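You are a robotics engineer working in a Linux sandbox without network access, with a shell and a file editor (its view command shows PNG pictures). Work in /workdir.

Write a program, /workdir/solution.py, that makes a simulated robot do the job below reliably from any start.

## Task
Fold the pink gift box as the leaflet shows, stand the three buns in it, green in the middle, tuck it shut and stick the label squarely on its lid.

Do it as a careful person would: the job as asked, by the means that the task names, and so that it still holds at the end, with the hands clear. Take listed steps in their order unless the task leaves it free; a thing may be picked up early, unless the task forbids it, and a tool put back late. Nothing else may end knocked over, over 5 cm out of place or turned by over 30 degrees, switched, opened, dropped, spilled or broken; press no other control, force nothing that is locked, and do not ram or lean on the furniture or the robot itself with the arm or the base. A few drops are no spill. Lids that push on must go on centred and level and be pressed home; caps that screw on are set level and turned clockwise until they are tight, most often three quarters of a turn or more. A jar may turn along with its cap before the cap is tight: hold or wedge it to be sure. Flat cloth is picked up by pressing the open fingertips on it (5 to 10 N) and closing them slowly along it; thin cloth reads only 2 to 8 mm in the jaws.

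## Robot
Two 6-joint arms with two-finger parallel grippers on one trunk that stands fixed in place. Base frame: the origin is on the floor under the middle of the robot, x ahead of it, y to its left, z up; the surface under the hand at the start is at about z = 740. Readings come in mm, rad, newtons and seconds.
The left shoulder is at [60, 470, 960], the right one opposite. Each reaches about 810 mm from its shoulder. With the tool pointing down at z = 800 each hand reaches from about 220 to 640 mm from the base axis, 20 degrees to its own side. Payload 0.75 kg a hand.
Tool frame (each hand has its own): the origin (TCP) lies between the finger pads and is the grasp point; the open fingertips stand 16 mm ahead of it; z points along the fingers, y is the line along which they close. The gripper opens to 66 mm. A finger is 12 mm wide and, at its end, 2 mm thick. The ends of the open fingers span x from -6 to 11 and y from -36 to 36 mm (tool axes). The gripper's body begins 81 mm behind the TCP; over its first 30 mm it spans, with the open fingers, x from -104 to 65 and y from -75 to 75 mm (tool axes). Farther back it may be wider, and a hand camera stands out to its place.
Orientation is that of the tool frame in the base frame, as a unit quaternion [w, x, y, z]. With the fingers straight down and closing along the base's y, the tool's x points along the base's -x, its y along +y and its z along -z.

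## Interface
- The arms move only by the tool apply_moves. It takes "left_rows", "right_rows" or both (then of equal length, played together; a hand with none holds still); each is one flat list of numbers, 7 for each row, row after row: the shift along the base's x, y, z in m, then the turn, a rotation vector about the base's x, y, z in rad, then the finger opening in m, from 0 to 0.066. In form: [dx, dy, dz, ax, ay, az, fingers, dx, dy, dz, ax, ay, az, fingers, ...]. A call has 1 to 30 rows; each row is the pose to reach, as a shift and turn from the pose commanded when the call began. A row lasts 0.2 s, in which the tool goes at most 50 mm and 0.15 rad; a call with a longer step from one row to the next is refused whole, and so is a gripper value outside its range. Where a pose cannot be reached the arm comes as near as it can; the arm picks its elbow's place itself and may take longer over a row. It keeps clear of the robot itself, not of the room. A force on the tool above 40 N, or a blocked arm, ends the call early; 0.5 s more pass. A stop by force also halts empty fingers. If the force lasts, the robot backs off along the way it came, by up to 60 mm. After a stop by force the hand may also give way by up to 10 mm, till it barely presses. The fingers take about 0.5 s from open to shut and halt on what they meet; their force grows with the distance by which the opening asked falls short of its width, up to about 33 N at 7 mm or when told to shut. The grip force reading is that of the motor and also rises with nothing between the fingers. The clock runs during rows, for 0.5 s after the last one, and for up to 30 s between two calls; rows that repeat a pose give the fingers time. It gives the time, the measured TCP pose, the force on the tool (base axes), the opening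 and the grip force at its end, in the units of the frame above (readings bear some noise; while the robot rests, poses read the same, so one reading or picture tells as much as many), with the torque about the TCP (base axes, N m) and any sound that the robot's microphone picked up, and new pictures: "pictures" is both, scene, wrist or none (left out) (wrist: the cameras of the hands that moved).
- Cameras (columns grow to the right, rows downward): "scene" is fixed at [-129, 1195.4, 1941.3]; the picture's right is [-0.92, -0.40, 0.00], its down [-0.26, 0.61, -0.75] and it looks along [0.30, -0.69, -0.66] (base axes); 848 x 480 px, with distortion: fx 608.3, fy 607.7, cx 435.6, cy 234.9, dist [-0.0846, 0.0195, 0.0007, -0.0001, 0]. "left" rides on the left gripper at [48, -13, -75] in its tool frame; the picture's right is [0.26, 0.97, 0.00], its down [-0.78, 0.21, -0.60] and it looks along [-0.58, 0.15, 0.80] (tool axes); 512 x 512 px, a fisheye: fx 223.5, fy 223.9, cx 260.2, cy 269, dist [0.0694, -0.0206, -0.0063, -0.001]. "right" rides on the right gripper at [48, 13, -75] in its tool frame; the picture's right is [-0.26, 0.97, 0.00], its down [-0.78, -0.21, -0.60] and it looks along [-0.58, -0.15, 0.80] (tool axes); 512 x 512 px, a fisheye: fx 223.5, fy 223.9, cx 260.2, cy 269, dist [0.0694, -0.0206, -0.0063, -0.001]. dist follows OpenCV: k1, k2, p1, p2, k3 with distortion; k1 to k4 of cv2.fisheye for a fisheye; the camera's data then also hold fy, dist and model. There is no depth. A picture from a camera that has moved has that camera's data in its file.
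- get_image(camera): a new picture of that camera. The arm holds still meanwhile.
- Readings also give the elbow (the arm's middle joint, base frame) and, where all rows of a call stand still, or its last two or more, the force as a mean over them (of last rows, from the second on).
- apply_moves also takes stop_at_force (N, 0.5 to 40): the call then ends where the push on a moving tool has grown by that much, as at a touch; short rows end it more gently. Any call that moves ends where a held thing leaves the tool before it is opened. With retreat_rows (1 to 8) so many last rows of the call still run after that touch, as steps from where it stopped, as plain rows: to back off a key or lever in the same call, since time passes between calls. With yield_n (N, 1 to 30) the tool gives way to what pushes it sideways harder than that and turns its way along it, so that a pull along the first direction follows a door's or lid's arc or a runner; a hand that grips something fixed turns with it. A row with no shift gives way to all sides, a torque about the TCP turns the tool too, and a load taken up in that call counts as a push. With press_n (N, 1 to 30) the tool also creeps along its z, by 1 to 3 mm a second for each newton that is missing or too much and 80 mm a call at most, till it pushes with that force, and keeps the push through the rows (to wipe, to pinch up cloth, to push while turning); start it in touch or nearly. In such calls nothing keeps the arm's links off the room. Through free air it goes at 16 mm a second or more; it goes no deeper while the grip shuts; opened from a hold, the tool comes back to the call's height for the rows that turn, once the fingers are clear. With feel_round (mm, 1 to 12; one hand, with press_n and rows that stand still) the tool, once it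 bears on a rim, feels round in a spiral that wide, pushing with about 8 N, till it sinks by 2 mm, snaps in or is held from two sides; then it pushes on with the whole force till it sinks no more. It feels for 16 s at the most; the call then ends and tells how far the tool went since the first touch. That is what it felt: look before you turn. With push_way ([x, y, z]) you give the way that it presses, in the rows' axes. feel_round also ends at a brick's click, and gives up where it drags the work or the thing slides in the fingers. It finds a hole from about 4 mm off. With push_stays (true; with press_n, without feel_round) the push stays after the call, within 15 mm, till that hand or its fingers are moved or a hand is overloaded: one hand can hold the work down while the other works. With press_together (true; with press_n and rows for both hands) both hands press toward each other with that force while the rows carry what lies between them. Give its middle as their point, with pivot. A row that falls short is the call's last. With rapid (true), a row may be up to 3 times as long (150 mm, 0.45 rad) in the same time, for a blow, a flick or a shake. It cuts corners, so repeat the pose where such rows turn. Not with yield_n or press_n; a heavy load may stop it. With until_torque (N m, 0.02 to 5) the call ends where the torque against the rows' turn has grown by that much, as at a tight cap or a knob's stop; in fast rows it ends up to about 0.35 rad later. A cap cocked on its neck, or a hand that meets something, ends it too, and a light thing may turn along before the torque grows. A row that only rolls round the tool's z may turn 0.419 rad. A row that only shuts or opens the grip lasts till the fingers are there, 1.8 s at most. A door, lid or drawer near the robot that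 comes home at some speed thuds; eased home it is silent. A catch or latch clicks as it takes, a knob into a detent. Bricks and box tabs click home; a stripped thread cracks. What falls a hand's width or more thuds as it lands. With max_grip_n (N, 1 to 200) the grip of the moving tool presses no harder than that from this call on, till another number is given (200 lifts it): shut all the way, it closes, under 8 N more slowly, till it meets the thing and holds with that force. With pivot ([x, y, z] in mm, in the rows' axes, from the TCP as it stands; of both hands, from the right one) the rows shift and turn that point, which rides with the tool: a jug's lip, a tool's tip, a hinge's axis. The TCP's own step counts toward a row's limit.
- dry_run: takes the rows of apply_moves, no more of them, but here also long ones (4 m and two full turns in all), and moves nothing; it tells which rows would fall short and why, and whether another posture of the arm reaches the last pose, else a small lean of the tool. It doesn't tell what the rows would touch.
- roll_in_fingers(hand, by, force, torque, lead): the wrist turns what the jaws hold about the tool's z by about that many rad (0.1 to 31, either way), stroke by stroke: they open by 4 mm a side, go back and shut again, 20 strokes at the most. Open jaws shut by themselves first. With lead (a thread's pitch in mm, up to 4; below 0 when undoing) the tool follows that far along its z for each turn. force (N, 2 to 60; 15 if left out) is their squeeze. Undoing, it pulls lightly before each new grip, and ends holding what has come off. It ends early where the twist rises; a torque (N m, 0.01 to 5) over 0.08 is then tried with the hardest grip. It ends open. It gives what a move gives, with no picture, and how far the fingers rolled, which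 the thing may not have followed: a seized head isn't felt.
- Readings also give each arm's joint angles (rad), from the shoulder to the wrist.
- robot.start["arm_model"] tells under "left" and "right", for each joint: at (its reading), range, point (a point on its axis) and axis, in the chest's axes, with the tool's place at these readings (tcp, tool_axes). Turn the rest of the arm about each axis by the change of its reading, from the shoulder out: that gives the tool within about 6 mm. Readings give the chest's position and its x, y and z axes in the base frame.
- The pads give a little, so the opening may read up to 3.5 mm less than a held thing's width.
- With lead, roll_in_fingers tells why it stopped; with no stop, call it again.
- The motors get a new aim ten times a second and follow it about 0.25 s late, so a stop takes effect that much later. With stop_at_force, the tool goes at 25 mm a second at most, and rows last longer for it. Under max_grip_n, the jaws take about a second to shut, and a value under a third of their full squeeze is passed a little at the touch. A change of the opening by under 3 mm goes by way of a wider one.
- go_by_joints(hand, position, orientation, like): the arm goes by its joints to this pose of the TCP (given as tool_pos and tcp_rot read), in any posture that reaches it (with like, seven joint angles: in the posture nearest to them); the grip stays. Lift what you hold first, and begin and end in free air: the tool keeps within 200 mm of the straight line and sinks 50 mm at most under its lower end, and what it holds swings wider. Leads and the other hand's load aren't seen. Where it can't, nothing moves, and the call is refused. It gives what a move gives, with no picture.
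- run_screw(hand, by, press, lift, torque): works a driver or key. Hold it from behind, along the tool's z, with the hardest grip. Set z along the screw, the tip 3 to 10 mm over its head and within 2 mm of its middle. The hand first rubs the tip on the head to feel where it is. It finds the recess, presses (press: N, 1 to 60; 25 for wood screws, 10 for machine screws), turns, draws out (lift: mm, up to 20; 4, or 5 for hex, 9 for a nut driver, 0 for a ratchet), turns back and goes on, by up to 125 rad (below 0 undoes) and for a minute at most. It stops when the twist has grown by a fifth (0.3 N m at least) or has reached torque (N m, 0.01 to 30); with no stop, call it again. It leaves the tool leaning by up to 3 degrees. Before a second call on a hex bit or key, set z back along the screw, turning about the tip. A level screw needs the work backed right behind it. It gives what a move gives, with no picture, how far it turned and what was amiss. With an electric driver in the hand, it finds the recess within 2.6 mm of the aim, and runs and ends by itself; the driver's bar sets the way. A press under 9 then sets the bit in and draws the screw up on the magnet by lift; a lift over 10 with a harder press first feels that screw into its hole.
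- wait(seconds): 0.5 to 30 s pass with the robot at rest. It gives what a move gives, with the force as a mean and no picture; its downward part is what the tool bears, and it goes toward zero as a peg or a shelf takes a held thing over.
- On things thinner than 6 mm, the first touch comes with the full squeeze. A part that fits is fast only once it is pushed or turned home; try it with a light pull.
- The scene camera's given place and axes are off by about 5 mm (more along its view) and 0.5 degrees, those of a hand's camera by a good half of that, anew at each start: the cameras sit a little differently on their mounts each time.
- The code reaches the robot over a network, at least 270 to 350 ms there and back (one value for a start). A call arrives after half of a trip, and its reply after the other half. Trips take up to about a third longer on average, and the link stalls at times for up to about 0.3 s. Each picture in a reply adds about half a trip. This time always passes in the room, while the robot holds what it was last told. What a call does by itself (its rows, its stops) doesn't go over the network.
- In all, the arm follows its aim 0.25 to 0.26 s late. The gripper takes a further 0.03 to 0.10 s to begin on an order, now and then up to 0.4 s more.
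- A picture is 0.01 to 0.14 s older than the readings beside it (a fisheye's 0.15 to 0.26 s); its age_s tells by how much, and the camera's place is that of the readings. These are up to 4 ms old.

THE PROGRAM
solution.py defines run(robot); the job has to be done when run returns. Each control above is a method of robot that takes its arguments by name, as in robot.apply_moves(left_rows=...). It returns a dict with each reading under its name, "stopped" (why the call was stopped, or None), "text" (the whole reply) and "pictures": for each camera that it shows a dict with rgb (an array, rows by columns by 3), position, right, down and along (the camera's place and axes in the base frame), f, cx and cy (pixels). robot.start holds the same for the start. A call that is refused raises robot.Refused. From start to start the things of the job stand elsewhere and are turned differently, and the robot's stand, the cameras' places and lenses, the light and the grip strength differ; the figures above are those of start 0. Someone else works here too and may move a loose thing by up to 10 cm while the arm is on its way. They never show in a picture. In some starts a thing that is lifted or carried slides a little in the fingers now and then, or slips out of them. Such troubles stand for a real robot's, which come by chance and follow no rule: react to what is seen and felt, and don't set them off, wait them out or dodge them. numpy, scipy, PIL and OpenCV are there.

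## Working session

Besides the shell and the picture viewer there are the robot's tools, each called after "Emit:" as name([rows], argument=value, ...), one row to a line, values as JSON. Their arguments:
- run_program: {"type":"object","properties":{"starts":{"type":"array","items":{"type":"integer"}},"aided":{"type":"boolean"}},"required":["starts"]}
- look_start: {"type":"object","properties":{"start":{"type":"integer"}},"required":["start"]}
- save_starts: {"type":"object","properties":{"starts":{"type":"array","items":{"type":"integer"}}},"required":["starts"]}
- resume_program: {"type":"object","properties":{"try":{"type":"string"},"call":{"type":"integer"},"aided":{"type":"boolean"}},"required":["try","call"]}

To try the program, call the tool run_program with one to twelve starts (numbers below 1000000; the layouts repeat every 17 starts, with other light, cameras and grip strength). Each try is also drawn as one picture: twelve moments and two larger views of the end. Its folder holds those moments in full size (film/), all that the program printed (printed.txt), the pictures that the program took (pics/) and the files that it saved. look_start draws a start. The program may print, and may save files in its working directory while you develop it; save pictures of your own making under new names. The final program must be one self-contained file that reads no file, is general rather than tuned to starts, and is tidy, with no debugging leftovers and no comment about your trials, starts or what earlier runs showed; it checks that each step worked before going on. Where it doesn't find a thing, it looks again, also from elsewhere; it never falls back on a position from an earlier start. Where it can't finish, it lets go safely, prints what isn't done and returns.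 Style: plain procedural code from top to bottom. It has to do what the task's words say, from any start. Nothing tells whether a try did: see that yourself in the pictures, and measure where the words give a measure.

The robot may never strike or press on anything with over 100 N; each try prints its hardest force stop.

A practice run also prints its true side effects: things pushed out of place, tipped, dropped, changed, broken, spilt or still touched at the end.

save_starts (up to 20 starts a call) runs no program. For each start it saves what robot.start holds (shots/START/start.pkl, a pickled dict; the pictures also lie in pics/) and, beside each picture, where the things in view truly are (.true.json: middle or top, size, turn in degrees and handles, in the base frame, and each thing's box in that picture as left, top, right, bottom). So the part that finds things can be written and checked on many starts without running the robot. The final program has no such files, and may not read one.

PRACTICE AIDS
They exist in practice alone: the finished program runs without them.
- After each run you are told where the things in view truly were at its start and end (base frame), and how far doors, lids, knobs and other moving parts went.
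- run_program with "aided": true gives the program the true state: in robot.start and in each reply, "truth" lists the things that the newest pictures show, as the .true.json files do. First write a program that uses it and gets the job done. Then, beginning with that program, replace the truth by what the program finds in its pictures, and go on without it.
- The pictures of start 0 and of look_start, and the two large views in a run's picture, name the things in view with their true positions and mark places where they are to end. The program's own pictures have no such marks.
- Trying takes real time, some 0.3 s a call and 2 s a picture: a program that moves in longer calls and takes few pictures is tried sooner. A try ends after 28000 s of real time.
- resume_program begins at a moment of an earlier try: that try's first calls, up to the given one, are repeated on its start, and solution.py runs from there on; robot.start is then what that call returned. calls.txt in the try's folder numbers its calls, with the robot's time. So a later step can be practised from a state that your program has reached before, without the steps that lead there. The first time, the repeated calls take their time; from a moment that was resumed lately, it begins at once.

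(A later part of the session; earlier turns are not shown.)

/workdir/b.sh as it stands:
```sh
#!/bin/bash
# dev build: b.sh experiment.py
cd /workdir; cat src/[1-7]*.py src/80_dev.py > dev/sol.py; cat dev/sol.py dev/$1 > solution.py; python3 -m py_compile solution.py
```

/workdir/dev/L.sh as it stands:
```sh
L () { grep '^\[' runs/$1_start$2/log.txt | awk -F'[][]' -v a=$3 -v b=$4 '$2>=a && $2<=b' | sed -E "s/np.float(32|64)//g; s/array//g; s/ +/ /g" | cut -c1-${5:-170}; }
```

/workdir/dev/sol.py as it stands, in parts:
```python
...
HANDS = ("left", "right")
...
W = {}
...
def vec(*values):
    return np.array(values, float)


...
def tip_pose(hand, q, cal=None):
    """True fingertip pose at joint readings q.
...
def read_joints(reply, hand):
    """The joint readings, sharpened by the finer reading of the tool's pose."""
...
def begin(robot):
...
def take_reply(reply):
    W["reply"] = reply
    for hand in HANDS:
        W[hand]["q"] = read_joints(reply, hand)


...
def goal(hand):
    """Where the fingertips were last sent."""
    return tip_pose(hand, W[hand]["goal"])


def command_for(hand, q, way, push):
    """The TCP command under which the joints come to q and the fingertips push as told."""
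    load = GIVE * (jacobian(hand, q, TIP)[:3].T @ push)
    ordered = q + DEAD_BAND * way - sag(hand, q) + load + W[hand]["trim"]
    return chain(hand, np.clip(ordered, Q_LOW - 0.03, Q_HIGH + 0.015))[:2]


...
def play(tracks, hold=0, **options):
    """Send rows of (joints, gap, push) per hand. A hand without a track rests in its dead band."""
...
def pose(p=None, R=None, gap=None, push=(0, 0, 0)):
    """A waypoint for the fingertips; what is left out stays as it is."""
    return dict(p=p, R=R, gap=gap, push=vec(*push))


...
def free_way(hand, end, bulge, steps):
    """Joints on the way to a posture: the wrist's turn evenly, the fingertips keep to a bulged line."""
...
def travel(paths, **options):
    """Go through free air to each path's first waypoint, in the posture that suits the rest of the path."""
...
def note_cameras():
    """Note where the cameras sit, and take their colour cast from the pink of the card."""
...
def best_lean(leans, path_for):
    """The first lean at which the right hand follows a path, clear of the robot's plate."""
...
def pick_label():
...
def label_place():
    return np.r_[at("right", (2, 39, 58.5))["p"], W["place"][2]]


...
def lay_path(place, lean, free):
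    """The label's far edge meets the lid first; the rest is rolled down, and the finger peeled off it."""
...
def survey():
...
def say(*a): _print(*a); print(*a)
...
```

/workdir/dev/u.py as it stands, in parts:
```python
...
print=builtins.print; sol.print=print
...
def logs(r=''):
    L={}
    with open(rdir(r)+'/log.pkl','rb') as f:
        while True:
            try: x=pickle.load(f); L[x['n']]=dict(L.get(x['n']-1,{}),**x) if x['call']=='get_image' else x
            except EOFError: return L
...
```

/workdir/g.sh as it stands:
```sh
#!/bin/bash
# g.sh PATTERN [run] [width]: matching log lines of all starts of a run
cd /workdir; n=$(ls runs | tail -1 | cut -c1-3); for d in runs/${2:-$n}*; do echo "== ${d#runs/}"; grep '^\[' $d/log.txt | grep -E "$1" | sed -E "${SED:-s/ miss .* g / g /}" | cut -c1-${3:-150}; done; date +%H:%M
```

```bash
cd /workdir && cat dev/u.py | head -40; cat dev/im.py; cat dev/tr.py; sed -n 30,45p runs/066_start5/calls.txt | cut -c1-200; ls runs/066_start5/pics | grep png | tr '\n' ' ' | cut -c1-900
```

```text
import pickle, glob, sys
from PIL import Image, ImageDraw
from sol import *
import sol, builtins
print=builtins.print; sol.print=print
W['balance'] = dict(left=np.float32(1), right=np.float32(1), scene=np.float32(1))
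def rdir(r): return r if '/' in str(r) else sorted(glob.glob('/workdir/runs/%s*'%r))[-1]
def logs(r=''):
    L={}
    with open(rdir(r)+'/log.pkl','rb') as f:
        while True:
            try: x=pickle.load(f); L[x['n']]=dict(L.get(x['n']-1,{}),**x) if x['call']=='get_image' else x
            except EOFError: return L
def usemark(r,name): W.update(pickle.load(open(rdir(r)+'/mark_%s.pkl'%name,'rb'))[0])
def sheet(ims,cols=3,path='/workdir/pics/a.png',size=None,names=None):
    ims=[i if isinstance(i,Image.Image) else Image.fromarray(np.ascontiguousarray(i)) for i in ims]
    if size: ims=[i.resize((size,int(size*i.height/i.width)),Image.BICUBIC) for i in ims]
    w=max(i.width for i in ims); h=max(i.height for i in ims); cols=min(cols,len(ims))
    S=Image.new('RGB',(w*cols,h*((len(ims)+cols-1)//cols)))
    for k,i in enumerate(ims):
        S.paste(i,(w*(k%cols),h*(k//cols)))
        if names: ImageDraw.Draw(S).text((w*(k%cols)+3,h*(k//cols)+2),str(names[k]),fill=(255,255,0))
    S.save(path)
from u import *
L=logs(sys.argv[1]); ns=[int(a) for a in sys.argv[2:]]
I=[(n,L[n]['pictures'][c]['rgb']) for n in L if (n in ns or not ns and L[n]['call']=='get_image') for c in L[n]['pictures']]
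sheet([i for _,i in I],3,names=[n for n,_ in I])
"""tr.py RUN a b NAMES: true angles per call"""
from u import *
L=logs(sys.argv[1]); last={}
for n in range(int(sys.argv[2]),int(sys.argv[3])+1):
    if n not in L: continue
    T={short(t['name'][14:]):t['now'] for t in L[n].get('truth',[]) if 'now' in t}
    ch={k:v for k,v in T.items() if k in sys.argv[4:] and abs(v-last.get(k,-99))>0.6}; last.update(ch)
    if ch: print(n,' '.join('%s=%.1f'%kv for kv in sorted(ch.items())),end='; ')
30 80.6 s apply_moves
31 81.6 s apply_moves
32 82.6 s apply_moves
33 83.0 s get_image
34 84.8 s apply_moves
35 87.6 s apply_moves
36 89.3 s apply_moves
37 92.2 s apply_moves
38 93.2 s apply_moves
39 94.4 s apply_moves
40 100.6 s apply_moves
41 102.8 s apply_moves
42 106.9 s apply_moves
43 107.2 s get_image
44 109.0 s apply_moves
45 109.3 s get_image
000_left.png 000_right.png 000_scene.png 001_left.png 001_right.png 002_left.png 002_right.png 004_left.png 004_right.png 006_left.png 006_right.png 010_left.png 010_right.png 011_left.png 011_right.png 013_left.png 013_right.png 016_right.png 018_left.png 022_left.png 033_left.png 035_left.png 038_left.png 045_left.png 059_left.png 061_left.png 063_left.png 066_left.png 068_left.png 070_left.png 081_right.png 083_right.png 086_left.png 088_left.png 090_left.png 092_left.png 095_left.png 097_left.png 107_left.png 109_left.png 112_left.png 114_left.png 116_left.png 118_left.png 120_left.png 123_left.png 132_left.png 135_left.png 137_left.png 139_left.png 141_left.png 143_left.png 146_left.png 148_left.png 157_left.png 159_left.png 162_left.png 164_left.png 166_left.png 168_left.png 170_left.png 172_left.png 180_scene.png 
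```

```bash
cd /workdir/dev && cat > tb.py <<'E'
"""tb.py RUN a b: left tip, gap and true buns per call"""
from u import *
L=logs(sys.argv[1]); hand=sys.argv[4] if len(sys.argv)>4 else 'left'
for n in range(int(sys.argv[2]),int(sys.argv[3])+1):
    x=L[n]; W.update(x['arms'])
    p,R=tip_pose(hand,read_joints(x,hand))
    print(n,x['call'][:5],x['time_s'],p.round().astype(int),'g',x[hand+'_finger_gap'],'F',np.round(x[hand+'_ft_force']).astype(int),[(t['name'][:3],*np.round(t['centre']).astype(int).tolist(),t.get('tilt')) for t in x.get('truth',[]) if 'bun' in t['name'] or t['name']=='pink gift box' or 'label' in t['name'] and 'feeder' not in t['name']], x.get('stopped') or '')
E
python3 tb.py 066_start5 33 45 | cut -c1-200; python3 im.py 066_start5 33 43 47
```

```text
33 get_i 82.6 [674 283 789] g 66.0 F [ 5 -1 -2] [('pin', 374, 48, 741, 0), ('pur', 246, 246, 759, 0), ('gre', 367, 338, 759, 0), ('pur', 670, 281, 759, 0), ('ord', 368, -387, 815, 0)] 
34 apply 84.8 [676 283 759] g 66.0 F [-3  0  2] [('pin', 374, 48, 741, 0), ('pur', 246, 246, 759, 0), ('gre', 367, 338, 759, 0), ('pur', 670, 281, 759, 0), ('ord', 368, -387, 815, 0)] 
35 apply 87.6 [675 283 757] g 52.0 F [-7  2  1] [('pin', 374, 48, 741, 0), ('pur', 246, 246, 759, 0), ('gre', 367, 338, 759, 0), ('pur', 673, 279, 761, 3), ('ord', 368, -387, 815, 0)] 
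36 apply 89.3 [673 283 766] g 44.4 F [ 8 -1 -3] [('pin', 374, 48, 741, 0), ('pur', 246, 246, 759, 0), ('gre', 367, 338, 759, 0), ('pur', 670, 278, 759, 0), ('ord', 368, -387, 815, 0)] 
37 apply 92.2 [586 388 766] g 40.4 F [ 6 -1  0] [('pin', 374, 48, 741, 0), ('pur', 246, 246, 759, 0), ('gre', 367, 338, 759, 0), ('pur', 583, 383, 760, 0), ('ord', 368, -387, 815, 0)] 
38 apply 93.2 [585 389 766] g 40.4 F [ 5 -1  0] [('pin', 374, 48, 741, 0), ('pur', 246, 246, 759, 0), ('gre', 367, 338, 759, 0), ('pur', 582, 383, 760, 0), ('ord', 368, -387, 815, 0)] 
39 apply 94.4 [590 389 759] g 40.8 F [-6  1  9] [('pin', 374, 48, 741, 0), ('pur', 246, 246, 759, 0), ('gre', 367, 338, 759, 0), ('pur', 585, 383, 759, 0), ('ord', 368, -387, 815, 0)] 
40 apply 100.6 [591 389 758] g 45.4 F [-3  0  6] [('pin', 374, 48, 741, 0), ('pur', 246, 246, 759, 0), ('gre', 367, 338, 759, 0), ('pur', 586, 384, 760, 0), ('ord', 368, -387, 815, 0)] 
41 apply 102.8 [583 392 811] g 45.4 F [ 0  0 -3] [('pin', 374, 48, 741, 0), ('pur', 246, 246, 759, 0), ('gre', 367, 338, 759, 0), ('pur', 579, 386, 812, 1), ('ord', 368, -387, 815, 0)] 
42 apply 106.9 [429 271 924] g 66.0 F [ 0  1 -3] [('pin', 374, 48, 741, 0), ('pur', 246, 246, 759, 0), ('gre', 367, 338, 759, 0), ('pur', 443, 354, 761, 155), ('ord', 368, -387, 815, 0)] 
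43 get_i 106.9 [429 271 924] g 66.0 F [ 0  1 -3] [('pin', 374, 48, 741, 0), ('pur', 246, 246, 759, 0), ('gre', 367, 338, 759, 0), ('pur', 443, 354, 761, 155), ('ord', 368, -387, 815, 0)] 
44 apply 109.0 [331 349 927] g 66.0 F [ 2 -2  0] [('pin', 374, 48, 741, 0), ('pur', 246, 246, 759, 0), ('gre', 367, 338, 759, 0), ('pur', 443, 354, 761, 155), ('ord', 368, -387, 815, 0)] 
45 get_i 109.0 [331 349 927] g 66.0 F [ 2 -2  0] [('pin', 374, 48, 741, 0), ('pur', 246, 246, 759, 0), ('gre', 367, 338, 759, 0), ('pur', 443, 354, 761, 155), ('ord', 368, -387, 815, 0)] 
```

View /workdir/pics/a.png

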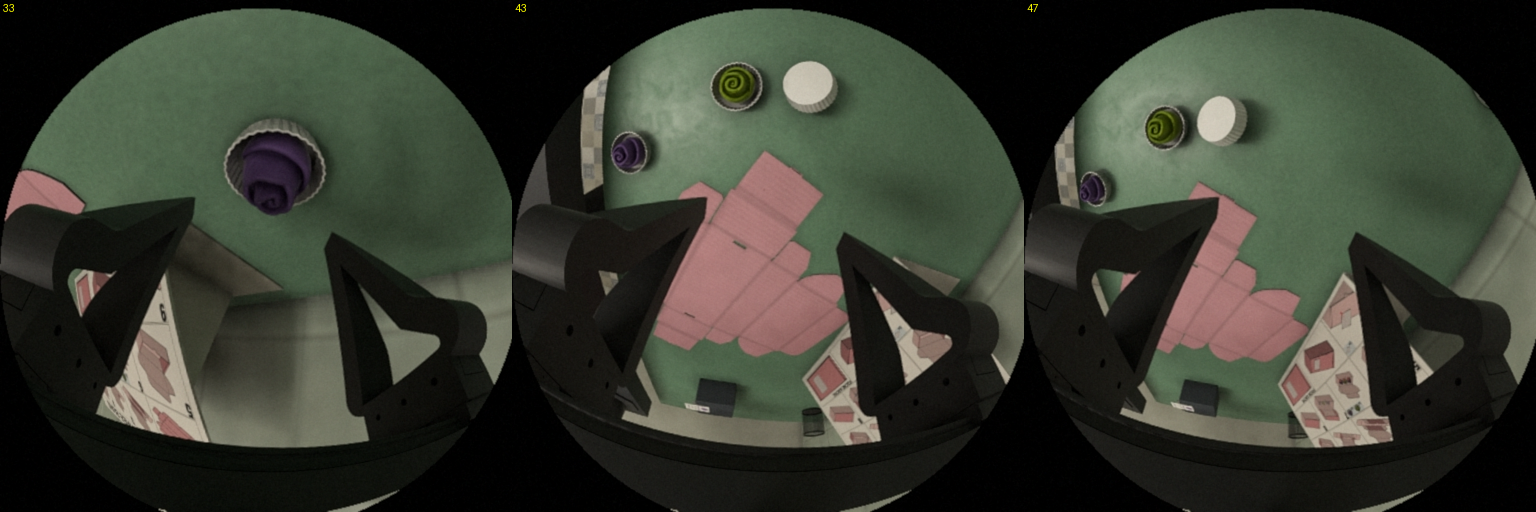

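```bash
cd /workdir && . dev/L.sh; L 066 26 225 275 200; cd dev; python3 tb.py 066_start26 250 258 | sed "s/, ('ord[^)]*)//" | cut -c1-260
```

```text
[226] tab l miss -0.6 0.5 -0.6 F 0.0 1.3 15.1 g 0.0 | 380 -45 741 h0 t0 
[228] see l 1 q0.86 [376 -41 0] err [-0.1 -0.9 -0.1] s1.0 LIW=111/94~2
[232] MARK left call 232 t 655.3 real 576
[239] see l 1 q0.81 [327 -1 15] err [ 0.2 -2.3 0.3] s0.9 
[241] see l 1 q0.85 [327 0 15] err [-0. -1. 0.2] s0.5 
[243] boxed []
[243] buns [('p', 59, 363, 19, 0), ('g', 140, 313, 19, 0), ('p', 315, 322, 19, 0)]
[249] bun at [543.2 393.2 740. ] [([-0.6, 0.4, 0. ])]
[251] gripped l miss 1.2 -2.8 1.6 F -4.2 1.3 2.6 g 54.7 | 330 -3 741 h15 t0 LWT=85
[255] apply_moves {'stopped': 'stopped in row 1 (left hand): the force on the tool passed its limit at 53 N (the readings are from after the stop); the commanded pose is now the measured one', 'stoppe
[255] Trouble: the arm stopped: stopped in row 1 (left hand): the force on the tool passed its limit at 53 N (the readings are from after the stop); the commanded pose is now the measured one
[260] down l miss 4.6 -0.7 2.9 F -4.6 2.6 8.5 g 41.0 | 393 -185 741 h16 t0 
[270] see l 1 q0.71 [ 390 -180 16] err [ 0.3 1.1 -0.6] s1.8 LIW=90/95~0
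[272] see l 2 q0.77 [ 390 -181 16] err [ 0.2 0.2 -0.6] s1.0 LIW=90/95~0
[273] Trouble: the left hand cannot work at [360. -85. 830.]
250 apply 688.9 [547 392 754] g 66.0 F [-2  1  2] [('pin', 330, -3, 741, 0), ('pur', 291, 362, 759, 0), ('gre', 383, 335, 759, 0), ('pur', 549, 389, 759, 0)] 
251 apply 691.8 [548 392 754] g 54.7 F [-4  0  3] [('pin', 330, -3, 741, 0), ('pur', 291, 362, 759, 0), ('gre', 383, 335, 759, 0), ('pur', 550, 387, 760, 0)] 
252 apply 693.7 [547 393 766] g 46.4 F [ 4 -1 -2] [('pin', 330, -3, 741, 0), ('pur', 291, 362, 759, 0), ('gre', 383, 335, 759, 0), ('pur', 550, 387, 759, 0)] 
253 apply 698.4 [310 185 770] g 38.7 F [-1  3  1] [('pin', 330, -3, 741, 0), ('pur', 291, 362, 759, 0), ('gre', 383, 335, 759, 0), ('pur', 311, 182, 762, 0)] 
254 apply 702.5 [356 -53 811] g 41.0 F [-5 11 24] [('pin', 392, -184, 741, 0), ('pur', 291, 362, 759, 0), ('gre', 383, 335, 759, 0), ('pur', 355, -57, 809, 21)] 
255 apply 703.8 [357 -53 812] g 41.0 F [0 2 3] [('pin', 393, -185, 741, 0), ('pur', 291, 362, 759, 0), ('gre', 383, 335, 759, 0), ('pur', 356, -57, 809, 21)] stopped in row 1 (left hand): the force on the tool passed its limit at 53 N (the readings are from af
256 apply 705.1 [357 -52 833] g 41.0 F [ 0  0 -3] [('pin', 393, -185, 741, 0), ('pur', 291, 362, 759, 0), ('gre', 383, 335, 759, 0), ('pur', 355, -56, 831, 20)] 
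257 apply 712.2 [517 326 971] g 41.0 F [ 0 -1  2] [('pin', 393, -185, 741, 0), ('pur', 291, 362, 759, 0), ('gre', 383, 335, 759, 0), ('pur', 518, 321, 968, 29)] 
258 apply 715.1 [546 397 767] g 41.0 F [-4  0  2] [('pin', 393, -185, 741, 0), ('pur', 291, 362, 759, 0), ('gre', 383, 335, 759, 0), ('pur', 547, 392, 765, 16)] 
```

```bash
cd /workdir && SED='s/ miss .* \| / /; s/ t0.*//' ./g.sh 'flap pinched|flap bent|wings pinched|wings bent|wings squeezed|\] stop|lid down|\] shut|pressed|final' 066 60 | tr '\n' ' ' | sed 's/==/\n==/g'; . dev/L.sh; echo; L 066 14 420 480 190
```

```text
== 066_start10 [366] flap pinched r 324 6 741 h18 [367] flap bent r 340 12 741 h18 [380] wings pinched l 339 10 741 h19 [382] wings bent l 340 10 742 h19 [396] wings squeezed l 339 9 741 h18 [410] stop l 352 2 741 h19 [411] lid down r 348 1 741 h18 [415] shut r 347 0 741 h19 [513] final l None BW=91 FW=86 LIW=86 LOW=90 LWT=93 L=92 RIW 
== 066_start11 [351] flap pinched r 330 -2 741 h16 [352] flap bent r 348 4 741 h17 [365] wings pinched l 347 3 741 h16 [367] wings bent l 347 3 742 h16 [381] wings squeezed l 344 5 741 h14 [395] stop l 355 -4 741 h16 [396] lid down r 355 -4 741 h16 [402] shut r 351 -5 741 h16 [496] final l None FW=85 LIW=92 LOW=90 LWT=87 L=92 RIW=87 RO 
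== 066_start14 [325] flap pinched r 322 -2 742 h17 [326] flap bent r 342 5 741 h17 [339] wings pinched l 341 4 741 h17 [341] wings bent l 344 5 742 h16 t1 BW=91 LLW=88 RLW=87 [355] wings squeezed l 343 7 741 h16 [369] stop l 355 -3 741 h17 [370] lid down r 347 -6 741 h15 [375] shut r 347 -5 741 h17 
== 066_start17 [344] flap pinched r 324 3 742 h15 [345] flap bent r 352 12 741 h16 [358] wings pinched l 347 8 741 h16 [360] wings bent l 348 12 742 h15 [374] wings squeezed l 346 -2 741 h21 [392] stop l 363 -21 741 h19 [393] lid down r 354 -23 742 h18 [397] shut r 353 -23 741 h19 [493] final l None FW=86 LIW=85 LOW=90 LWT=94 L=91 RIW=94 RO 
== 066_start18 [324] final l 358 95 741 h19 
== 066_start26 [324] final l 393 -185 741 h16 
== 066_start29 [361] flap pinched r 322 4 742 h16 [362] flap bent r 340 12 741 h16 [375] wings pinched l 340 10 742 h16 [377] wings bent l 340 10 743 h15 t1 BW=91 LLW=88 RLW=87 [391] wings squeezed l 340 12 741 h15 [405] stop l 348 14 741 h16 [406] lid down r 336 10 741 h14 [410] shut r 342 12 741 h15 [455] pressed l 339 10 741 h15 [464] final l None BW=91 FW=85 LFE=89 LIW=88 LLW=89 LOW=90 L 
== 066_start5 [148] final l 374 48 741 h-22 08:43 
[421] label 52 (([ 532.8, -336.5, 815.4]), 8.3)
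[426] picked [(([ 86.9, -366.4, 75. ]), (-8.856518719655142), 0, [815.0, 816.0])]
[428] see l 1 q0.90 [351 -8 16] err [-0.7 -0.4 -0.2] s0.6 
[434] Trouble: the label is not between the fingers
[442] see r 1 q0.90 [351 -9 17] err [-1. -1.8 0.4] s0.6 
[444] see r 2 q0.87 [351 -9 17] err [-0.9 -1.5 0.4] s0.6 
[446] label (([ 533.7, -335.7, 815.4]), 7.625)
[450] label 52 (([ 533.7, -335.7, 815.4]), 7.65)
[452] picked [(([ 108.9, -367.3, 142. ]), (-7.923476650482748), 41, [859.0, 904.0])]
[454] see l 1 q0.88 [352 -7 16] err [-0.5 -0. -0.1] s0.6 
[455] Trouble: it found no way there; nothing moved
[460] Trouble: it found no way there; nothing moved
[464] Trouble: it found no way there; nothing moved
[468] Trouble: it found no way there; nothing moved
[468] NOT DONE label
[472] _answer:53 < call:67 < call:2145 < flip_wrist:380 < travel:364 < park:635 < back_off:2087 < steps:2237 < dev:2257 < run:2167 Refused('it found no way there; nothing moved')
[472] real 922
```

```bash
cd /workdir/dev; python3 tb.py 066_start14 420 426 right | sed -E "s/\('(pin|pur|gre)[^)]*\),? ?//g" | cut -c1-260; python3 tb.py 066_start14 450 452 right | sed -E "s/\('(pin|pur|gre)[^)]*\),? ?//g" | cut -c1-260; python3 - <<'E'
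from u import *
L=logs('066_start14')
for n in (421,422,423,424,425,450,451,453,454,455,456,457,458,459,460):
    x=L[n]; W.update(x['arms'])
    h='right' if n<452 else 'left'
    print(n,x['call'],read_joints(x,h).round(2).tolist(),tip_pose(h,read_joints(x,h))[0],goal(h)[0], tip_pose('right',read_joints(x,'right'))[0] if n>452 else '')
E
sed -n 453,462p ../runs/066_start14/calls.txt; python3 im.py 066_start14 421 450 454
```

```text
420 apply 1047.3 [ 495 -343  866] g 27.9 F [ 1 -1  2] [('ord', 533, -333, 815, 0)] 
421 get_i 1047.3 [ 495 -343  866] g 27.9 F [ 1 -1  2] [('ord', 533, -333, 815, 0)] 
422 apply 1049.2 [ 501 -341  819] g 27.9 F [-3  0  2] [('ord', 533, -333, 815, 0)] 
423 apply 1050.2 [ 503 -341  820] g 27.9 F [-2  1 -3] [('ord', 533, -333, 815, 0)] 
424 apply 1051.3 [ 502 -341  820] g 27.9 F [ 2  0 -2] [('ord', 533, -333, 815, 0)] 
425 apply 1052.4 [ 500 -340  817] g 27.9 F [0 0 3] [('ord', 533, -333, 815, 0)] 
426 apply 1058.8 [ 538 -334  896] g 0.0 F [ 1  0 -3] [('ord', 533, -333, 815, 0)] 
450 get_i 1107.3 [ 495 -341  865] g 27.9 F [ 1 -1  1] [('ord', 533, -333, 815, 0)] 
451 apply 1109.3 [ 503 -339  820] g 27.9 F [-3 -1  2] [('ord', 533, -333, 815, 0)] 
452 apply 1115.7 [ 539 -335  897] g 0.0 F [ 0  1 -2] [('ord', 556, -328, 882, 41)] 
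421 get_image [0.42, 0.18, 2.35, 0.6, -0.35, -2.06] [ 495.5 -342.8  866. ] [ 496.  -342.3  866.4] 
422 apply_moves [0.41, 0.35, 2.34, 0.38, -0.5, -1.83] [ 500.6 -340.9  819.1] [ 501.7 -341.   819.4] 
423 apply_moves [0.4, 0.35, 2.34, 0.34, -0.49, -1.81] [ 503.2 -340.9  820.5] [ 501.7 -341.   819.4] 
424 apply_moves [0.41, 0.34, 2.34, 0.39, -0.48, -1.84] [ 501.7 -341.3  820.1] [ 501.7 -341.   819.4] 
425 apply_moves [0.41, 0.35, 2.34, 0.38, -0.48, -1.84] [ 500.4 -339.6  817.1] [ 501.7 -341.   819.4] 
450 get_image [0.42, 0.18, 2.35, 0.6, -0.36, -2.05] [ 495.2 -340.8  865.1] [ 496.6 -340.7  866.4] 
451 apply_moves [0.42, 0.35, 2.33, 0.43, -0.49, -1.86] [ 502.6 -339.4  819.5] [ 502.6 -339.8  819.4] 
453 apply_moves [1.15, 0.21, 1.98, -0.34, 0.79, 1.38] [269.  109.9 863.2] [269.3 107.7 865. ] [ 539.6 -336.2  897.5]
454 get_image [1.15, 0.21, 1.98, -0.34, 0.79, 1.38] [269.  109.9 863.2] [269.3 107.7 865. ] [ 539.6 -336.2  897.5]
455 apply_moves [0.4, -0.28, 2.16, -0.03, 1.31, 0.34] [299.3 370.2 960.3] [300. 370. 960.] [ 539.6 -336.1  897.5]
456 apply_moves [0.39, -0.29, 2.15, -0.03, 1.31, 0.33] [299.6 370.2 961.7] [300. 370. 960.] [ 539.6 -336.1  897.6]
457 apply_moves [0.4, -0.31, 1.82, -0.03, 1.69, 0.34] [ 300.   369.8 1068.2] [ 300.  370. 1070.] [ 539.6 -336.   897.6]
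458 apply_moves [0.4, -0.32, 1.82, -0.03, 1.69, 0.34] [ 299.7  370.  1068.9] [ 300.  370. 1070.] [ 539.5 -336.   897.6]
459 apply_moves [0.4, -0.32, 1.82, -0.03, 1.69, 0.34] [ 299.7  370.  1068.9] [ 300.  370. 1070.] [ 538.9 -335.9  926.8]
460 apply_moves [0.4, -0.27, 2.15, -0.03, 1.32, 0.34] [300.3 369.8 959.3] [300. 370. 960.] [ 538.6 -334.9  927.7]
453 1118.3 s apply_moves
454 1118.6 s get_image
455 1121.3 s apply_moves
456 1123.7 s apply_moves
457 1126.2 s apply_moves
458 1128.2 s apply_moves
459 1129.6 s apply_moves
460 1131.3 s apply_moves
461 1133.7 s apply_moves
462 1136.2 s apply_moves
```

View /workdir/pics/a.png

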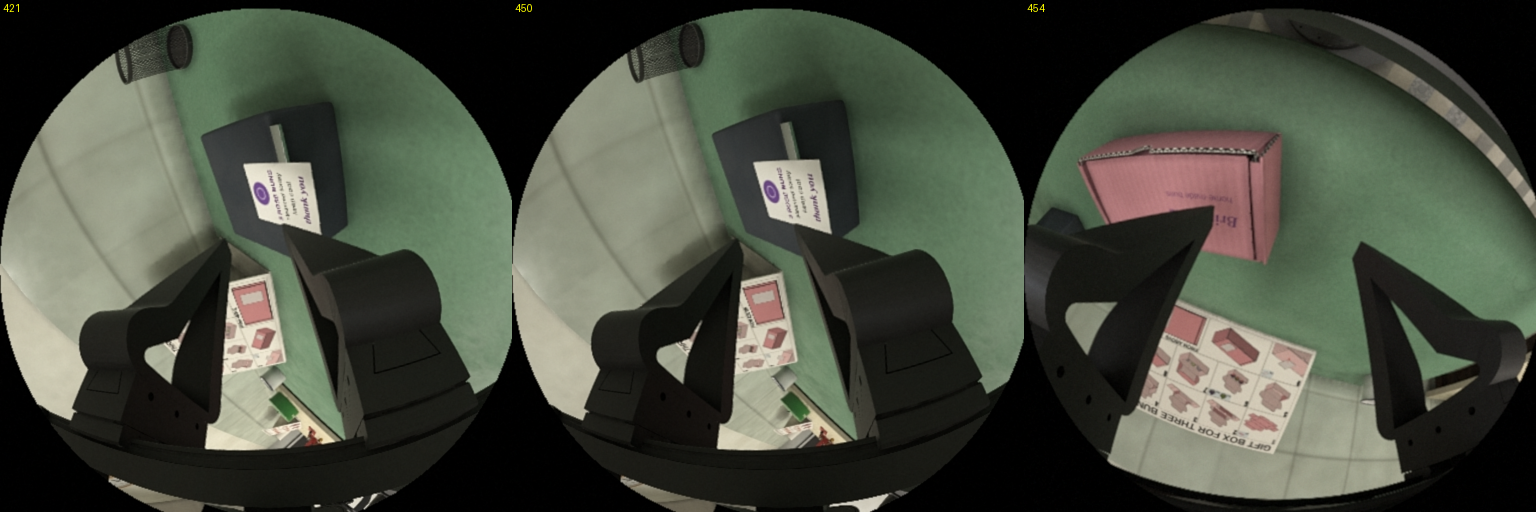

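```bash
cd /workdir/dev; python3 - <<'E'
from u import *
import glob
L=logs('066_start14')
x=L[455]; W.update(x['W']); W.update(x['arms'],place=x['place']); take_reply(x)
class Rb:
    def go_by_joints(s,**k): print('from',W['right']['goal'].round(2).tolist(),goal('right')[0],'to',np.round(k['like'],2).tolist(),np.round(k['position'])); raise SystemExit
    def apply_moves(s,**k): print('rows'); return x
W['robot']=Rb()
place=label_place(); lean=best_lean((33,27,21,15),lambda l: lay_path(place,l,60)); print(lean)
try: travel({'right':lay_path(place,lean,60)})
except SystemExit: pass
seen=set()
for r in ['066_start10','066_start29','066_start17','066_start11']+[d[14:] for d in glob.glob('/workdir/runs/06[45]*')]:
    try: L=logs(r)
    except Exception as e: continue
    for n in L:
        if L[n]['call']=='go_by_joints':
            for h in HANDS:
                a,b=read_joints(L[n-1],h),read_joints(L[n],h)
                if abs(a-b).max()>0.1 and (h=='right' or r=='066_start29'): print(r,n,h,a.round(2).tolist(),b.round(2).tolist(),tip_pose(h,a)[0].round(),tip_pose(h,b)[0].round())
E
```

```text
33
from [0.39, 0.2, 2.17, 0.95, -0.23, -2.44] [ 538.7 -335.   895.4] to [0.6, 0.17, 0.0, 2.07, 0.21, 0.22, -1.49] [ 448. -194.  916.]
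066_start10 134 right [1.01, 0.11, 2.14, -0.33, 0.26, 0.65] [0.9, 0.12, 2.37, -0.62, -0.24, 0.33] [ 326. -105.  887.] [ 324. -121.  867.]
066_start10 141 right [0.84, 0.27, 2.2, -0.98, -0.21, 0.84] [0.99, 0.25, 2.07, -0.46, 0.28, 0.85] [ 366. -105.  849.] [ 345. -102.  849.]
066_start10 188 right [0.74, 0.18, 2.12, 0.99, 0.22, -1.28] [0.92, 0.2, 2.12, 1.95, -0.23, -0.74] [ 393. -126.  885.] [ 395. -120.  883.]
066_start10 239 right [0.88, 0.11, 2.23, 2.2, -0.23, -0.15] [0.56, -0.13, 2.47, 1.54, 0.23, 0.01] [ 380. -160.  879.] [ 366. -225.  912.]
066_start10 363 right [0.82, -0.44, 2.45, -0.75, 0.24, 0.8] [0.7, -0.24, 2.37, -1.18, -0.24, 1.01] [ 345. -233. 1000.] [ 370. -168. 1009.]
066_start10 371 right [0.88, 0.03, 2.25, -0.5, -0.24, -0.11] [0.92, 0.03, 2.16, -0.14, 0.23, 0.11] [365. -92. 956.] [ 351. -120.  922.]
066_start10 377 right [0.87, 0.14, 2.14, -0.24, 0.24, 0.44] [0.72, 0.16, 2.25, -0.79, -0.24, 0.65] [ 368. -140.  874.] [ 405. -143.  890.]
066_start10 389 right [0.78, 0.15, 2.29, -0.45, -0.24, 0.45] [0.86, 0.15, 2.12, -0.05, 0.3, 0.35] [ 391. -139.  885.] [ 361. -141.  871.]
066_start10 426 right [0.36, -0.06, 2.32, -0.56, 0.29, -0.97] [0.05, -0.0, 2.46, -0.95, -0.26, -0.88] [ 448. -376.  896.] [ 471. -423.  889.]
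066_start10 438 right [0.16, 0.05, 2.34, -1.22, -0.31, -0.52] [0.79, 0.12, 2.16, -0.86, 0.25, -0.4] [ 491. -357.  903.] [ 421. -187.  890.]
066_start29 95 left [0.88, 0.08, 2.3, -0.6, 0.25, 1.04] [0.65, 0.15, 2.35, -1.08, -0.22, 1.25] [337. 168. 857.] [371. 172. 853.]
066_start29 109 left [0.59, 0.03, 2.37, -1.31, -0.28, 0.94] [0.85, -0.04, 2.33, -0.66, 0.23, 0.81] [374. 180. 897.] [347. 177. 897.]
066_start29 136 right [1.01, 0.23, 2.14, -0.41, 0.26, 0.58] [0.9, 0.25, 2.34, -0.75, -0.2, 0.35] [ 322. -114.  837.] [ 319. -127.  818.]
066_start29 143 right [0.82, 0.28, 2.2, -1.11, -0.2, 0.82] [0.98, 0.25, 2.12, -0.65, 0.21, 0.83] [ 367. -111.  840.] [ 348. -113.  840.]
066_start29 155 left [0.87, 0.18, 2.06, -0.29, 0.24, -1.77] [0.69, 0.18, 2.23, -0.94, -0.23, -0.7] [385. 103. 894.] [402. 129. 892.]
066_start29 180 left [0.49, -0.06, 2.46, -1.42, -0.22, 0.84] [0.68, -0.25, 2.53, -0.98, 0.26, 0.69] [380. 237. 895.] [360. 279. 913.]
066_start29 189 right [0.75, 0.19, 2.12, 1.0, 0.23, -1.27] [0.92, 0.21, 2.11, 1.92, -0.2, -0.81] [ 386. -123.  879.] [ 393. -112.  882.]
066_start29 210 left [0.89, 0.32, 2.08, 0.12, 0.28, -0.83] [0.89, 0.31, 2.36, -0.71, -0.28, -0.05] [342. 109. 815.] [296. 115. 801.]
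066_start29 217 left [0.81, 0.31, 2.26, -0.84, -0.22, 0.43] [0.81, 0.3, 2.15, 0.16, 0.25, -0.03] [347. 112. 822.] [356. 149. 806.]
066_start29 237 right [0.89, 0.12, 2.22, 2.12, -0.21, -0.16] [0.57, -0.12, 2.47, 1.46, 0.26, 0.0] [ 379. -152.  878.] [ 357. -219.  909.]
066_start29 358 right [0.84, -0.43, 2.45, -0.83, 0.3, 0.8] [0.69, -0.17, 2.31, -1.37, -0.3, 1.07] [ 345. -240.  995.] [ 377. -155. 1002.]
066_start29 366 right [0.88, 0.06, 2.23, -0.64, -0.25, -0.15] [0.94, 0.04, 2.17, -0.23, 0.21, 0.05] [365. -87. 951.] [ 348. -118.  917.]
066_start29 370 left [0.76, -0.35, 2.59, -0.73, 0.22, 0.53] [0.65, -0.18, 2.59, -0.97, -0.2, 0.55] [321. 255. 922.] [327. 214. 907.]
066_start29 372 right [0.88, 0.15, 2.17, -0.41, 0.21, 0.49] [0.7, 0.17, 2.25, -0.93, -0.26, 0.67] [ 370. -146.  869.] [ 405. -146.  882.]
066_start29 380 left [1.09, 0.03, 2.47, 0.63, -0.26, 0.05] [1.01, 0.03, 2.33, 0.16, 0.19, 0.7] [286. 122. 883.] [271. 121. 871.]
066_start29 384 right [0.77, 0.16, 2.3, -0.47, -0.25, 0.38] [0.87, 0.15, 2.18, -0.2, 0.2, 0.37] [ 389. -142.  878.] [ 360. -146.  863.]
066_start29 388 left [1.03, 0.06, 2.31, -0.65, 0.22, 1.11] [0.83, 0.08, 2.43, -0.88, -0.23, 0.83] [288. 126. 865.] [306. 136. 864.]
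066_start29 395 left [0.86, 0.06, 2.47, -0.8, -0.22, 0.78] [1.05, 0.06, 2.31, -0.6, 0.26, 1.09] [292. 139. 862.] [280. 130. 861.]
066_start29 401 left [0.92, -0.17, 2.48, -0.85, 0.2, 0.98] [0.68, -0.02, 2.45, -1.27, -0.25, 0.64] [305. 190. 904.] [336. 174. 890.]
066_start29 415 left [0.64, 0.09, 2.34, -1.3, -0.23, 0.08] [0.78, -0.13, 2.43, -1.0, 0.22, 0.23] [374. 169. 881.] [357. 221. 908.]
066_start17 138 right [1.02, 0.22, 2.15, -0.42, 0.24, 0.56] [0.91, 0.24, 2.35, -0.7, -0.23, 0.29] [ 320. -112.  839.] [ 312. -124.  820.]
066_start17 145 right [0.83, 0.27, 2.22, -1.06, -0.23, 0.76] [1.01, 0.25, 2.09, -0.55, 0.28, 0.81] [ 356. -108.  841.] [ 339. -105.  845.]
066_start17 191 right [0.75, 0.18, 2.14, 1.05, 0.21, -1.35] [0.93, 0.2, 2.13, 1.88, -0.21, -0.79] [ 385. -127.  879.] [ 389. -116.  882.]
066_start17 244 right [0.89, 0.11, 2.24, 2.13, -0.23, -0.21] [0.58, -0.13, 2.48, 1.44, 0.25, -0.01] [ 375. -157.  879.] [ 355. -223.  907.]
066_start17 341 right [0.85, -0.43, 2.45, -0.86, 0.29, 0.8] [0.71, -0.17, 2.32, -1.36, -0.3, 1.03] [ 343. -235.  998.] [ 369. -149. 1002.]
066_start17 349 right [0.9, 0.06, 2.24, -0.61, -0.27, -0.2] [0.94, 0.05, 2.15, -0.25, 0.2, 0.04] [358. -80. 953.] [ 350. -112.  920.]
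066_start17 355 right [0.89, 0.16, 2.12, -0.31, 0.27, 0.42] [0.74, 0.17, 2.24, -0.86, -0.2, 0.62] [ 368. -138.  870.] [ 400. -140.  883.]
066_start17 367 right [0.77, 0.17, 2.29, -0.52, -0.28, 0.38] [0.87, 0.17, 2.12, -0.15, 0.3, 0.34] [ 389. -136.  881.] [ 361. -142.  863.]
066_start11 150 right [1.06, 0.22, 2.06, -0.47, 0.23, 0.63] [0.94, 0.24, 2.26, -0.77, -0.26, 0.34] [326. -70. 873.] [319. -84. 851.]
066_start11 157 right [0.86, 0.37, 2.08, -1.2, -0.26, 0.91] [1.05, 0.35, 1.97, -0.68, 0.26, 0.92] [368. -66. 837.] [350. -64. 841.]
066_start11 200 right [0.75, 0.19, 2.13, 1.03, 0.21, -1.28] [0.93, 0.2, 2.12, 1.88, -0.21, -0.76] [ 389. -128.  878.] [ 393. -116.  882.]
066_start11 251 right [0.89, 0.11, 2.23, 2.11, -0.23, -0.14] [0.58, -0.12, 2.48, 1.43, 0.24, 0.04] [ 379. -156.  878.] [ 357. -223.  905.]
066_start11 348 right [0.83, -0.43, 2.45, -0.85, 0.26, 0.81] [0.72, -0.23, 2.37, -1.27, -0.21, 1.02] [ 347. -237.  997.] [ 368. -169. 1001.]
066_start11 356 right [0.9, 0.04, 2.24, -0.6, -0.2, -0.1] [0.93, 0.04, 2.15, -0.21, 0.26, 0.11] [360. -91. 950.] [ 351. -123.  917.]
066_start11 362 right [0.87, 0.15, 2.15, -0.33, 0.26, 0.46] [0.73, 0.16, 2.25, -0.89, -0.21, 0.67] [ 368. -147.  869.] [ 401. -146.  882.]
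066_start11 374 right [0.76, 0.16, 2.31, -0.54, -0.28, 0.42] [0.86, 0.16, 2.14, -0.14, 0.29, 0.35] [ 389. -141.  882.] [ 361. -146.  863.]
```

```bash
cd /workdir; cat > dev/e36.py <<'E'
def gbj(hand, q):
    p, R = command_for(hand, q, np.zeros(6), np.zeros(3))
    try:
        r = W["robot"].go_by_joints(hand=hand, position=p.tolist(), like=np.insert(q, 2, 0).tolist(), orientation=np.roll(Rotation.from_matrix(R).as_quat(), 1).tolist())
        W[hand].update(command=(p, R), goal=q, way=np.zeros(6), drift=0); say('gbj ok', q.round(2).tolist()); return True
    except W['robot'].Refused as e: say('gbj refused', q.round(2).tolist(), e)
def cross(hand, to, n):
    q0 = W[hand]['goal']; q1 = q0.copy(); q1[4] = to
    rows = [(q, W[hand]['gap'], np.zeros(3)) for q in free_way(hand, q1, np.zeros(3), n)]
    t = W['reply']['time_s']
    try: play({hand: rows})
    except Trouble as e: say(e)
    say('cross', q0.round(2).tolist(), '->', W[hand]['q'].round(2).tolist(), 'dt %.1f' % (W['reply']['time_s'] - t))
def dev(robot):
    begin(robot); note_cameras(); survey()
    pick_label()
    q = W['right']['goal']
    gbj('right', q + vec(0, -0.03, 0, 0, 0, 0))
    if gbj('right', vec(0.6, 0.17, 2.07, 0.21, 0.22, -1.49)): gbj('right', q)
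    cross('right', 0.23, 4); cross('right', -0.23, 4); cross('right', 0.23, 5); cross('right', -0.23, 7)
    for qq in ([0.88, 0.08, 2.2, -0.6, 0.25, 1.04], [0.75, 0.1, 2.12, 1.4, 0.23, -1.27]):
        p, R = tip_pose('left', vec(*qq)); travel({'left': [pose(p, R)]})
        cross('left', -0.23, 4); cross('left', 0.23, 5)
E
./b.sh e36.py
```

```text
(no output)
```

Emit:
run_program(starts=[14,31], aided=true)

```text
start 14: the program ran to its end; ended at 81 s after 33 calls; force stops 0; side effects: order label is still touched; picture: runs/067_start14/film.png
truly, at the start (base frame, mm): pink gift box middle [381.0, -13.0, 741.0], turned -84.0 degrees; purple cased bun middle [249.0, 345.0, 759.0], turned -76.0 degrees; green cased bun middle [286.0, 241.0, 759.0], turned -73.0 degrees; purple cased bun middle [504.0, 379.0, 759.0], turned -22.0 degrees; order label middle [528.0, -334.0, 815.0], turned -82.0 degrees; pink gift box front wall middle [302.0, -21.0, 741.0], turned to 0.0 degrees (shut 90.0, open 0.0); pink gift box right front ear middle [316.0, -143.0, 741.0], turned to -0.0 degrees (shut 90.0, open 0.0); pink gift box right outer wall middle [396.0, -144.0, 741.0], turned to -0.0 degrees (shut 90.0, open 0.0); pink gift box back wall middle [461.0, -4.0, 741.0], turned to -0.0 degrees (shut 90.0, open 0.0); pink gift box right wall top middle [400.0, -176.0, 741.0], turned to -0.0 degrees (shut 90.0, open 0.0); pink gift box right back ear middle [473.0, -125.0, 741.0], turned to 0.0 degrees (shut 90.0, open 0.0); pink gift box left front ear middle [289.0, 100.0, 741.0], turned to -0.0 degrees (shut 90.0, open 0.0); pink gift box right inner wall middle [403.0, -208.0, 741.0], turned to -0.0 degrees (shut 90.0, open 0.0);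 pink gift box left outer wall middle [367.0, 119.0, 741.0], turned to -0.0 degrees (shut 90.0, open 0.0); pink gift box left inner wall middle [359.0, 183.0, 741.0], turned to -0.0 degrees (shut 90.0, open 0.0); pink gift box left wall top middle [363.0, 151.0, 741.0], turned to -0.0 degrees (shut 90.0, open 0.0)
truly, at the end (base frame, mm): pink gift box middle [381.0, -13.0, 741.0], turned -84.0 degrees; purple cased bun middle [249.0, 345.0, 759.0], turned -76.0 degrees; green cased bun middle [286.0, 241.0, 759.0], turned -73.0 degrees; purple cased bun middle [504.0, 379.0, 759.0], turned -22.0 degrees; order label middle [557.0, -330.0, 894.0], turned -79.0 degrees; label feeder middle [576.0, -327.0, 777.0], turned -82.0 degrees; pink gift box left back ear middle [446.0, 118.0, 741.0], turned to 0.0 degrees (shut 90.0, open 0.0); pink gift box left wall top middle [363.0, 151.0, 741.0], turned to -0.0 degrees (shut 90.0, open 0.0); pink gift box left inner wall middle [359.0, 183.0, 741.0], turned to -0.0 degrees (shut 90.0, open 0.0); pink gift box left outer wall middle [367.0, 119.0, 741.0], turned to -0.0 degrees (shut 90.0, open 0.0); pink gift box left lid wing middle [527.0, 118.0, 741.0], turned to 0.0 degrees (shut 90.0, open 0.0); pink gift box right inner wall middle [403.0, -208.0, 741.0], turned to -0.0 degrees (shut 90.0, open 0.0); pink gift box left front ear middle [289.0, 100.0, 741.0], turned to -0.0 degrees (shut 90.0, open 0.0); pink gift box right wall top middle [400.0, -176.0, 741.0], turned to -0.0 degrees (shut 90.0, open 0.0); pink gift box back wall middle [461.0, -4.0, 741.0], turned to -0.0 degrees (shut 90.0, open 0.0); pink gift box right back ear middle [473.0, -125.0, 741.0], turned to 0.0 degrees (shut 90.0, open 0.0)
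truly, parts that move: pink gift box front wall turns from 90 (shut) to 0 (open) degrees: 0 at the start, 0 to 0 on the way, 0 at the end; pink gift box right front ear turns from 90 (shut) to 0 (open) degrees: -0 at the start, -0 to -0 on the way, -0 at the end; pink gift box right outer wall turns from 90 (shut) to 0 (open) degrees: -0 at the start, -0 to -0 on the way, -0 at the end; pink gift box back wall turns from 90 (shut) to 0 (open) degrees: -0 at the start, -0 to -0 on the way, -0 at the end; pink gift box right wall top turns from 90 (shut) to 0 (open) degrees: -0 at the start, -0 to -0 on the way, -0 at the end; pink gift box right back ear turns from 90 (shut) to 0 (open) degrees: 0 at the start, 0 to 0 on the way, 0 at the end; pink gift box left front ear turns from 90 (shut) to 0 (open) degrees: -0 at the start, -0 to -0 on the way, -0 at the end; pink gift box right inner wall turns from 90 (shut) to 0 (open) degrees: -0 at the start, -0 to -0 on the way, -0 at the end
gbj ok [0.38, 0.16, 2.19, 0.83, -0.22, -2.34]
gbj refused [0.6, 0.17, 2.07, 0.21, 0.22, -1.49] it found no way there; nothing moved
cross [0.38, 0.16, 2.19, 0.83, -0.22, -2.34] -> [0.37, 0.15, 2.2, 0.82, 0.23, -2.34] dt 2.0
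cross [0.38, 0.16, 2.19, 0.83, 0.23, -2.34] -> [0.37, 0.15, 2.19, 0.84, -0.22, -2.35] dt 1.7
cross [0.38, 0.16, 2.19, 0.83, -0.23, -2.34] -> [0.37, 0.15, 2.19, 0.81, 0.23, -2.32] dt 1.8
cross [0.38, 0.16, 2.19, 0.83, 0.23, -2.34] -> [0.37, 0.15, 2.19, 0.8, -0.21, -2.32] dt 2.3
cross [0.88, 0.08, 2.2, -0.6, 0.25, 1.04] -> [0.88, 0.08, 2.2, -0.6, -0.22, 1.04] dt 1.7
cross [0.88, 0.08, 2.2, -0.6, -0.23, 1.04] -> [0.88, 0.08, 2.2, -0.61, 0.23, 1.05] dt 1.8
cross [0.75, 0.1, 2.12, -1.74, -0.13, 1.87] -> [0.75, 0.11, 2.12, -1.77, -0.24, 1.89] dt 1.6
cross [0.75, 0.1, 2.12, -1.74, -0.23, 1.87] -> [0.74, 0.11, 2.11, -1.72, 0.21, 1.84] dt 1.8

start 31: the program ran to its end; ended at 83 s after 34 calls; force stops 0; side effects: order label is still touched; picture: runs/067_start31/film.png
truly, at the start (base frame, mm): pink gift box middle [381.0, -13.0, 741.0], turned -84.0 degrees; purple cased bun middle [249.0, 345.0, 759.0], turned -76.0 degrees; green cased bun middle [286.0, 241.0, 759.0], turned -73.0 degrees; purple cased bun middle [504.0, 379.0, 759.0], turned -22.0 degrees; order label middle [528.0, -334.0, 815.0], turned -82.0 degrees; pink gift box front wall middle [302.0, -21.0, 741.0], turned to 0.0 degrees (shut 90.0, open 0.0); pink gift box right front ear middle [316.0, -143.0, 741.0], turned to -0.0 degrees (shut 90.0, open 0.0); pink gift box right outer wall middle [396.0, -144.0, 741.0], turned to -0.0 degrees (shut 90.0, open 0.0); pink gift box back wall middle [461.0, -4.0, 741.0], turned to -0.0 degrees (shut 90.0, open 0.0); pink gift box right wall top middle [400.0, -176.0, 741.0], turned to -0.0 degrees (shut 90.0, open 0.0); pink gift box right back ear middle [473.0, -125.0, 741.0], turned to 0.0 degrees (shut 90.0, open 0.0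); pink gift box right inner wall middle [403.0, -208.0, 741.0], turned to -0.0 degrees (shut 90.0, open 0.0); pink gift box left front ear middle [289.0, 100.0, 741.0], turned to -0.0 degrees (shut 90.0, open 0.0); pink gift box left outer wall middle [367.0, 119.0, 741.0], turned to -0.0 degrees (shut 90.0, open 0.0); pink gift box left back ear middle [446.0, 118.0, 741.0], turned to 0.0 degrees (shut 90.0, open 0.0); pink gift box lid middle [540.0, 5.0, 741.0], turned to -0.0 degrees (shut 90.0, open 0.0)
truly, at the end (base frame, mm): pink gift box middle [381.0, -13.0, 741.0], turned -84.0 degrees; purple cased bun middle [249.0, 345.0, 759.0], turned -76.0 degrees; green cased bun middle [286.0, 241.0, 759.0], turned -73.0 degrees; purple cased bun middle [504.0, 379.0, 759.0], turned -22.0 degrees; order label middle [554.0, -329.0, 889.0], turned -82.0 degrees; label feeder middle [576.0, -327.0, 777.0], turned -82.0 degrees; pink gift box left back ear middle [446.0, 118.0, 741.0], turned to 0.0 degrees (shut 90.0, open 0.0); pink gift box left wall top middle [363.0, 151.0, 741.0], turned to -0.0 degrees (shut 90.0, open 0.0); pink gift box left inner wall middle [359.0, 183.0, 741.0], turned to -0.0 degrees (shut 90.0, open 0.0); pink gift box left outer wall middle [367.0, 119.0, 741.0], turned to -0.0 degrees (shut 90.0, open 0.0); pink gift box left lid wing middle [527.0, 118.0, 741.0], turned to 0.0 degrees (shut 90.0, open 0.0); pink gift box right inner wall middle [403.0, -208.0, 741.0], turned to -0.0 degrees (shut 90.0, open 0.0); pink gift box right wall top middle [400.0, -176.0, 741.0], turned to -0.0 degrees (shut 90.0, open 0.0); pink gift box left front ear middle [289.0, 100.0, 741.0], turned to -0.0 degrees (shut 90.0, open 0.0); pink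 gift box back wall middle [461.0, -4.0, 741.0], turned to -0.0 degrees (shut 90.0, open 0.0); pink gift box right back ear middle [473.0, -125.0, 741.0], turned to 0.0 degrees (shut 90.0, open 0.0)
truly, parts that move: pink gift box front wall turns from 90 (shut) to 0 (open) degrees: 0 at the start, 0 to 0 on the way, 0 at the end; pink gift box right front ear turns from 90 (shut) to 0 (open) degrees: -0 at the start, -0 to -0 on the way, -0 at the end; pink gift box right outer wall turns from 90 (shut) to 0 (open) degrees: -0 at the start, -0 to -0 on the way, -0 at the end; pink gift box back wall turns from 90 (shut) to 0 (open) degrees: -0 at the start, -0 to -0 on the way, -0 at the end; pink gift box right wall top turns from 90 (shut) to 0 (open) degrees: -0 at the start, -0 to -0 on the way, -0 at the end; pink gift box right back ear turns from 90 (shut) to 0 (open) degrees: 0 at the start, 0 to 0 on the way, 0 at the end; pink gift box right inner wall turns from 90 (shut) to 0 (open) degrees: -0 at the start, -0 to -0 on the way, -0 at the end; pink gift box left front ear turns from 90 (shut) to 0 (open) degrees: -0 at the start, -0 to -0 on the way, -0 at the end
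gbj ok [0.39, 0.15, 2.19, 0.9, -0.23, -2.4]
gbj refused [0.6, 0.17, 2.07, 0.21, 0.22, -1.49] it found no way there; nothing moved
cross [0.39, 0.15, 2.19, 0.9, -0.23, -2.4] -> [0.39, 0.15, 2.2, 0.88, 0.22, -2.38] dt 2.0
cross [0.39, 0.15, 2.19, 0.9, 0.23, -2.4] -> [0.39, 0.16, 2.19, 0.91, -0.22, -2.4] dt 1.7
cross [0.39, 0.15, 2.19, 0.9, -0.23, -2.4] -> [0.39, 0.16, 2.2, 0.88, 0.22, -2.37] dt 1.8
cross [0.39, 0.15, 2.19, 0.9, 0.23, -2.4] -> [0.39, 0.16, 2.2, 0.9, -0.23, -2.39] dt 2.3
cross [0.88, 0.08, 2.2, -0.6, 0.25, 1.04] -> [0.87, 0.08, 2.21, -0.59, -0.23, 1.03] dt 1.6
cross [0.88, 0.08, 2.2, -0.6, -0.23, 1.04] -> [0.87, 0.08, 2.2, -0.59, 0.22, 1.03] dt 1.9
cross [0.75, 0.1, 2.12, -1.74, -0.13, 1.87] -> [0.75, 0.11, 2.12, -1.76, -0.23, 1.89] dt 1.7
cross [0.75, 0.1, 2.12, -1.74, -0.23, 1.87] -> [0.75, 0.11, 2.11, -1.72, 0.22, 1.84] dt 1.9
```

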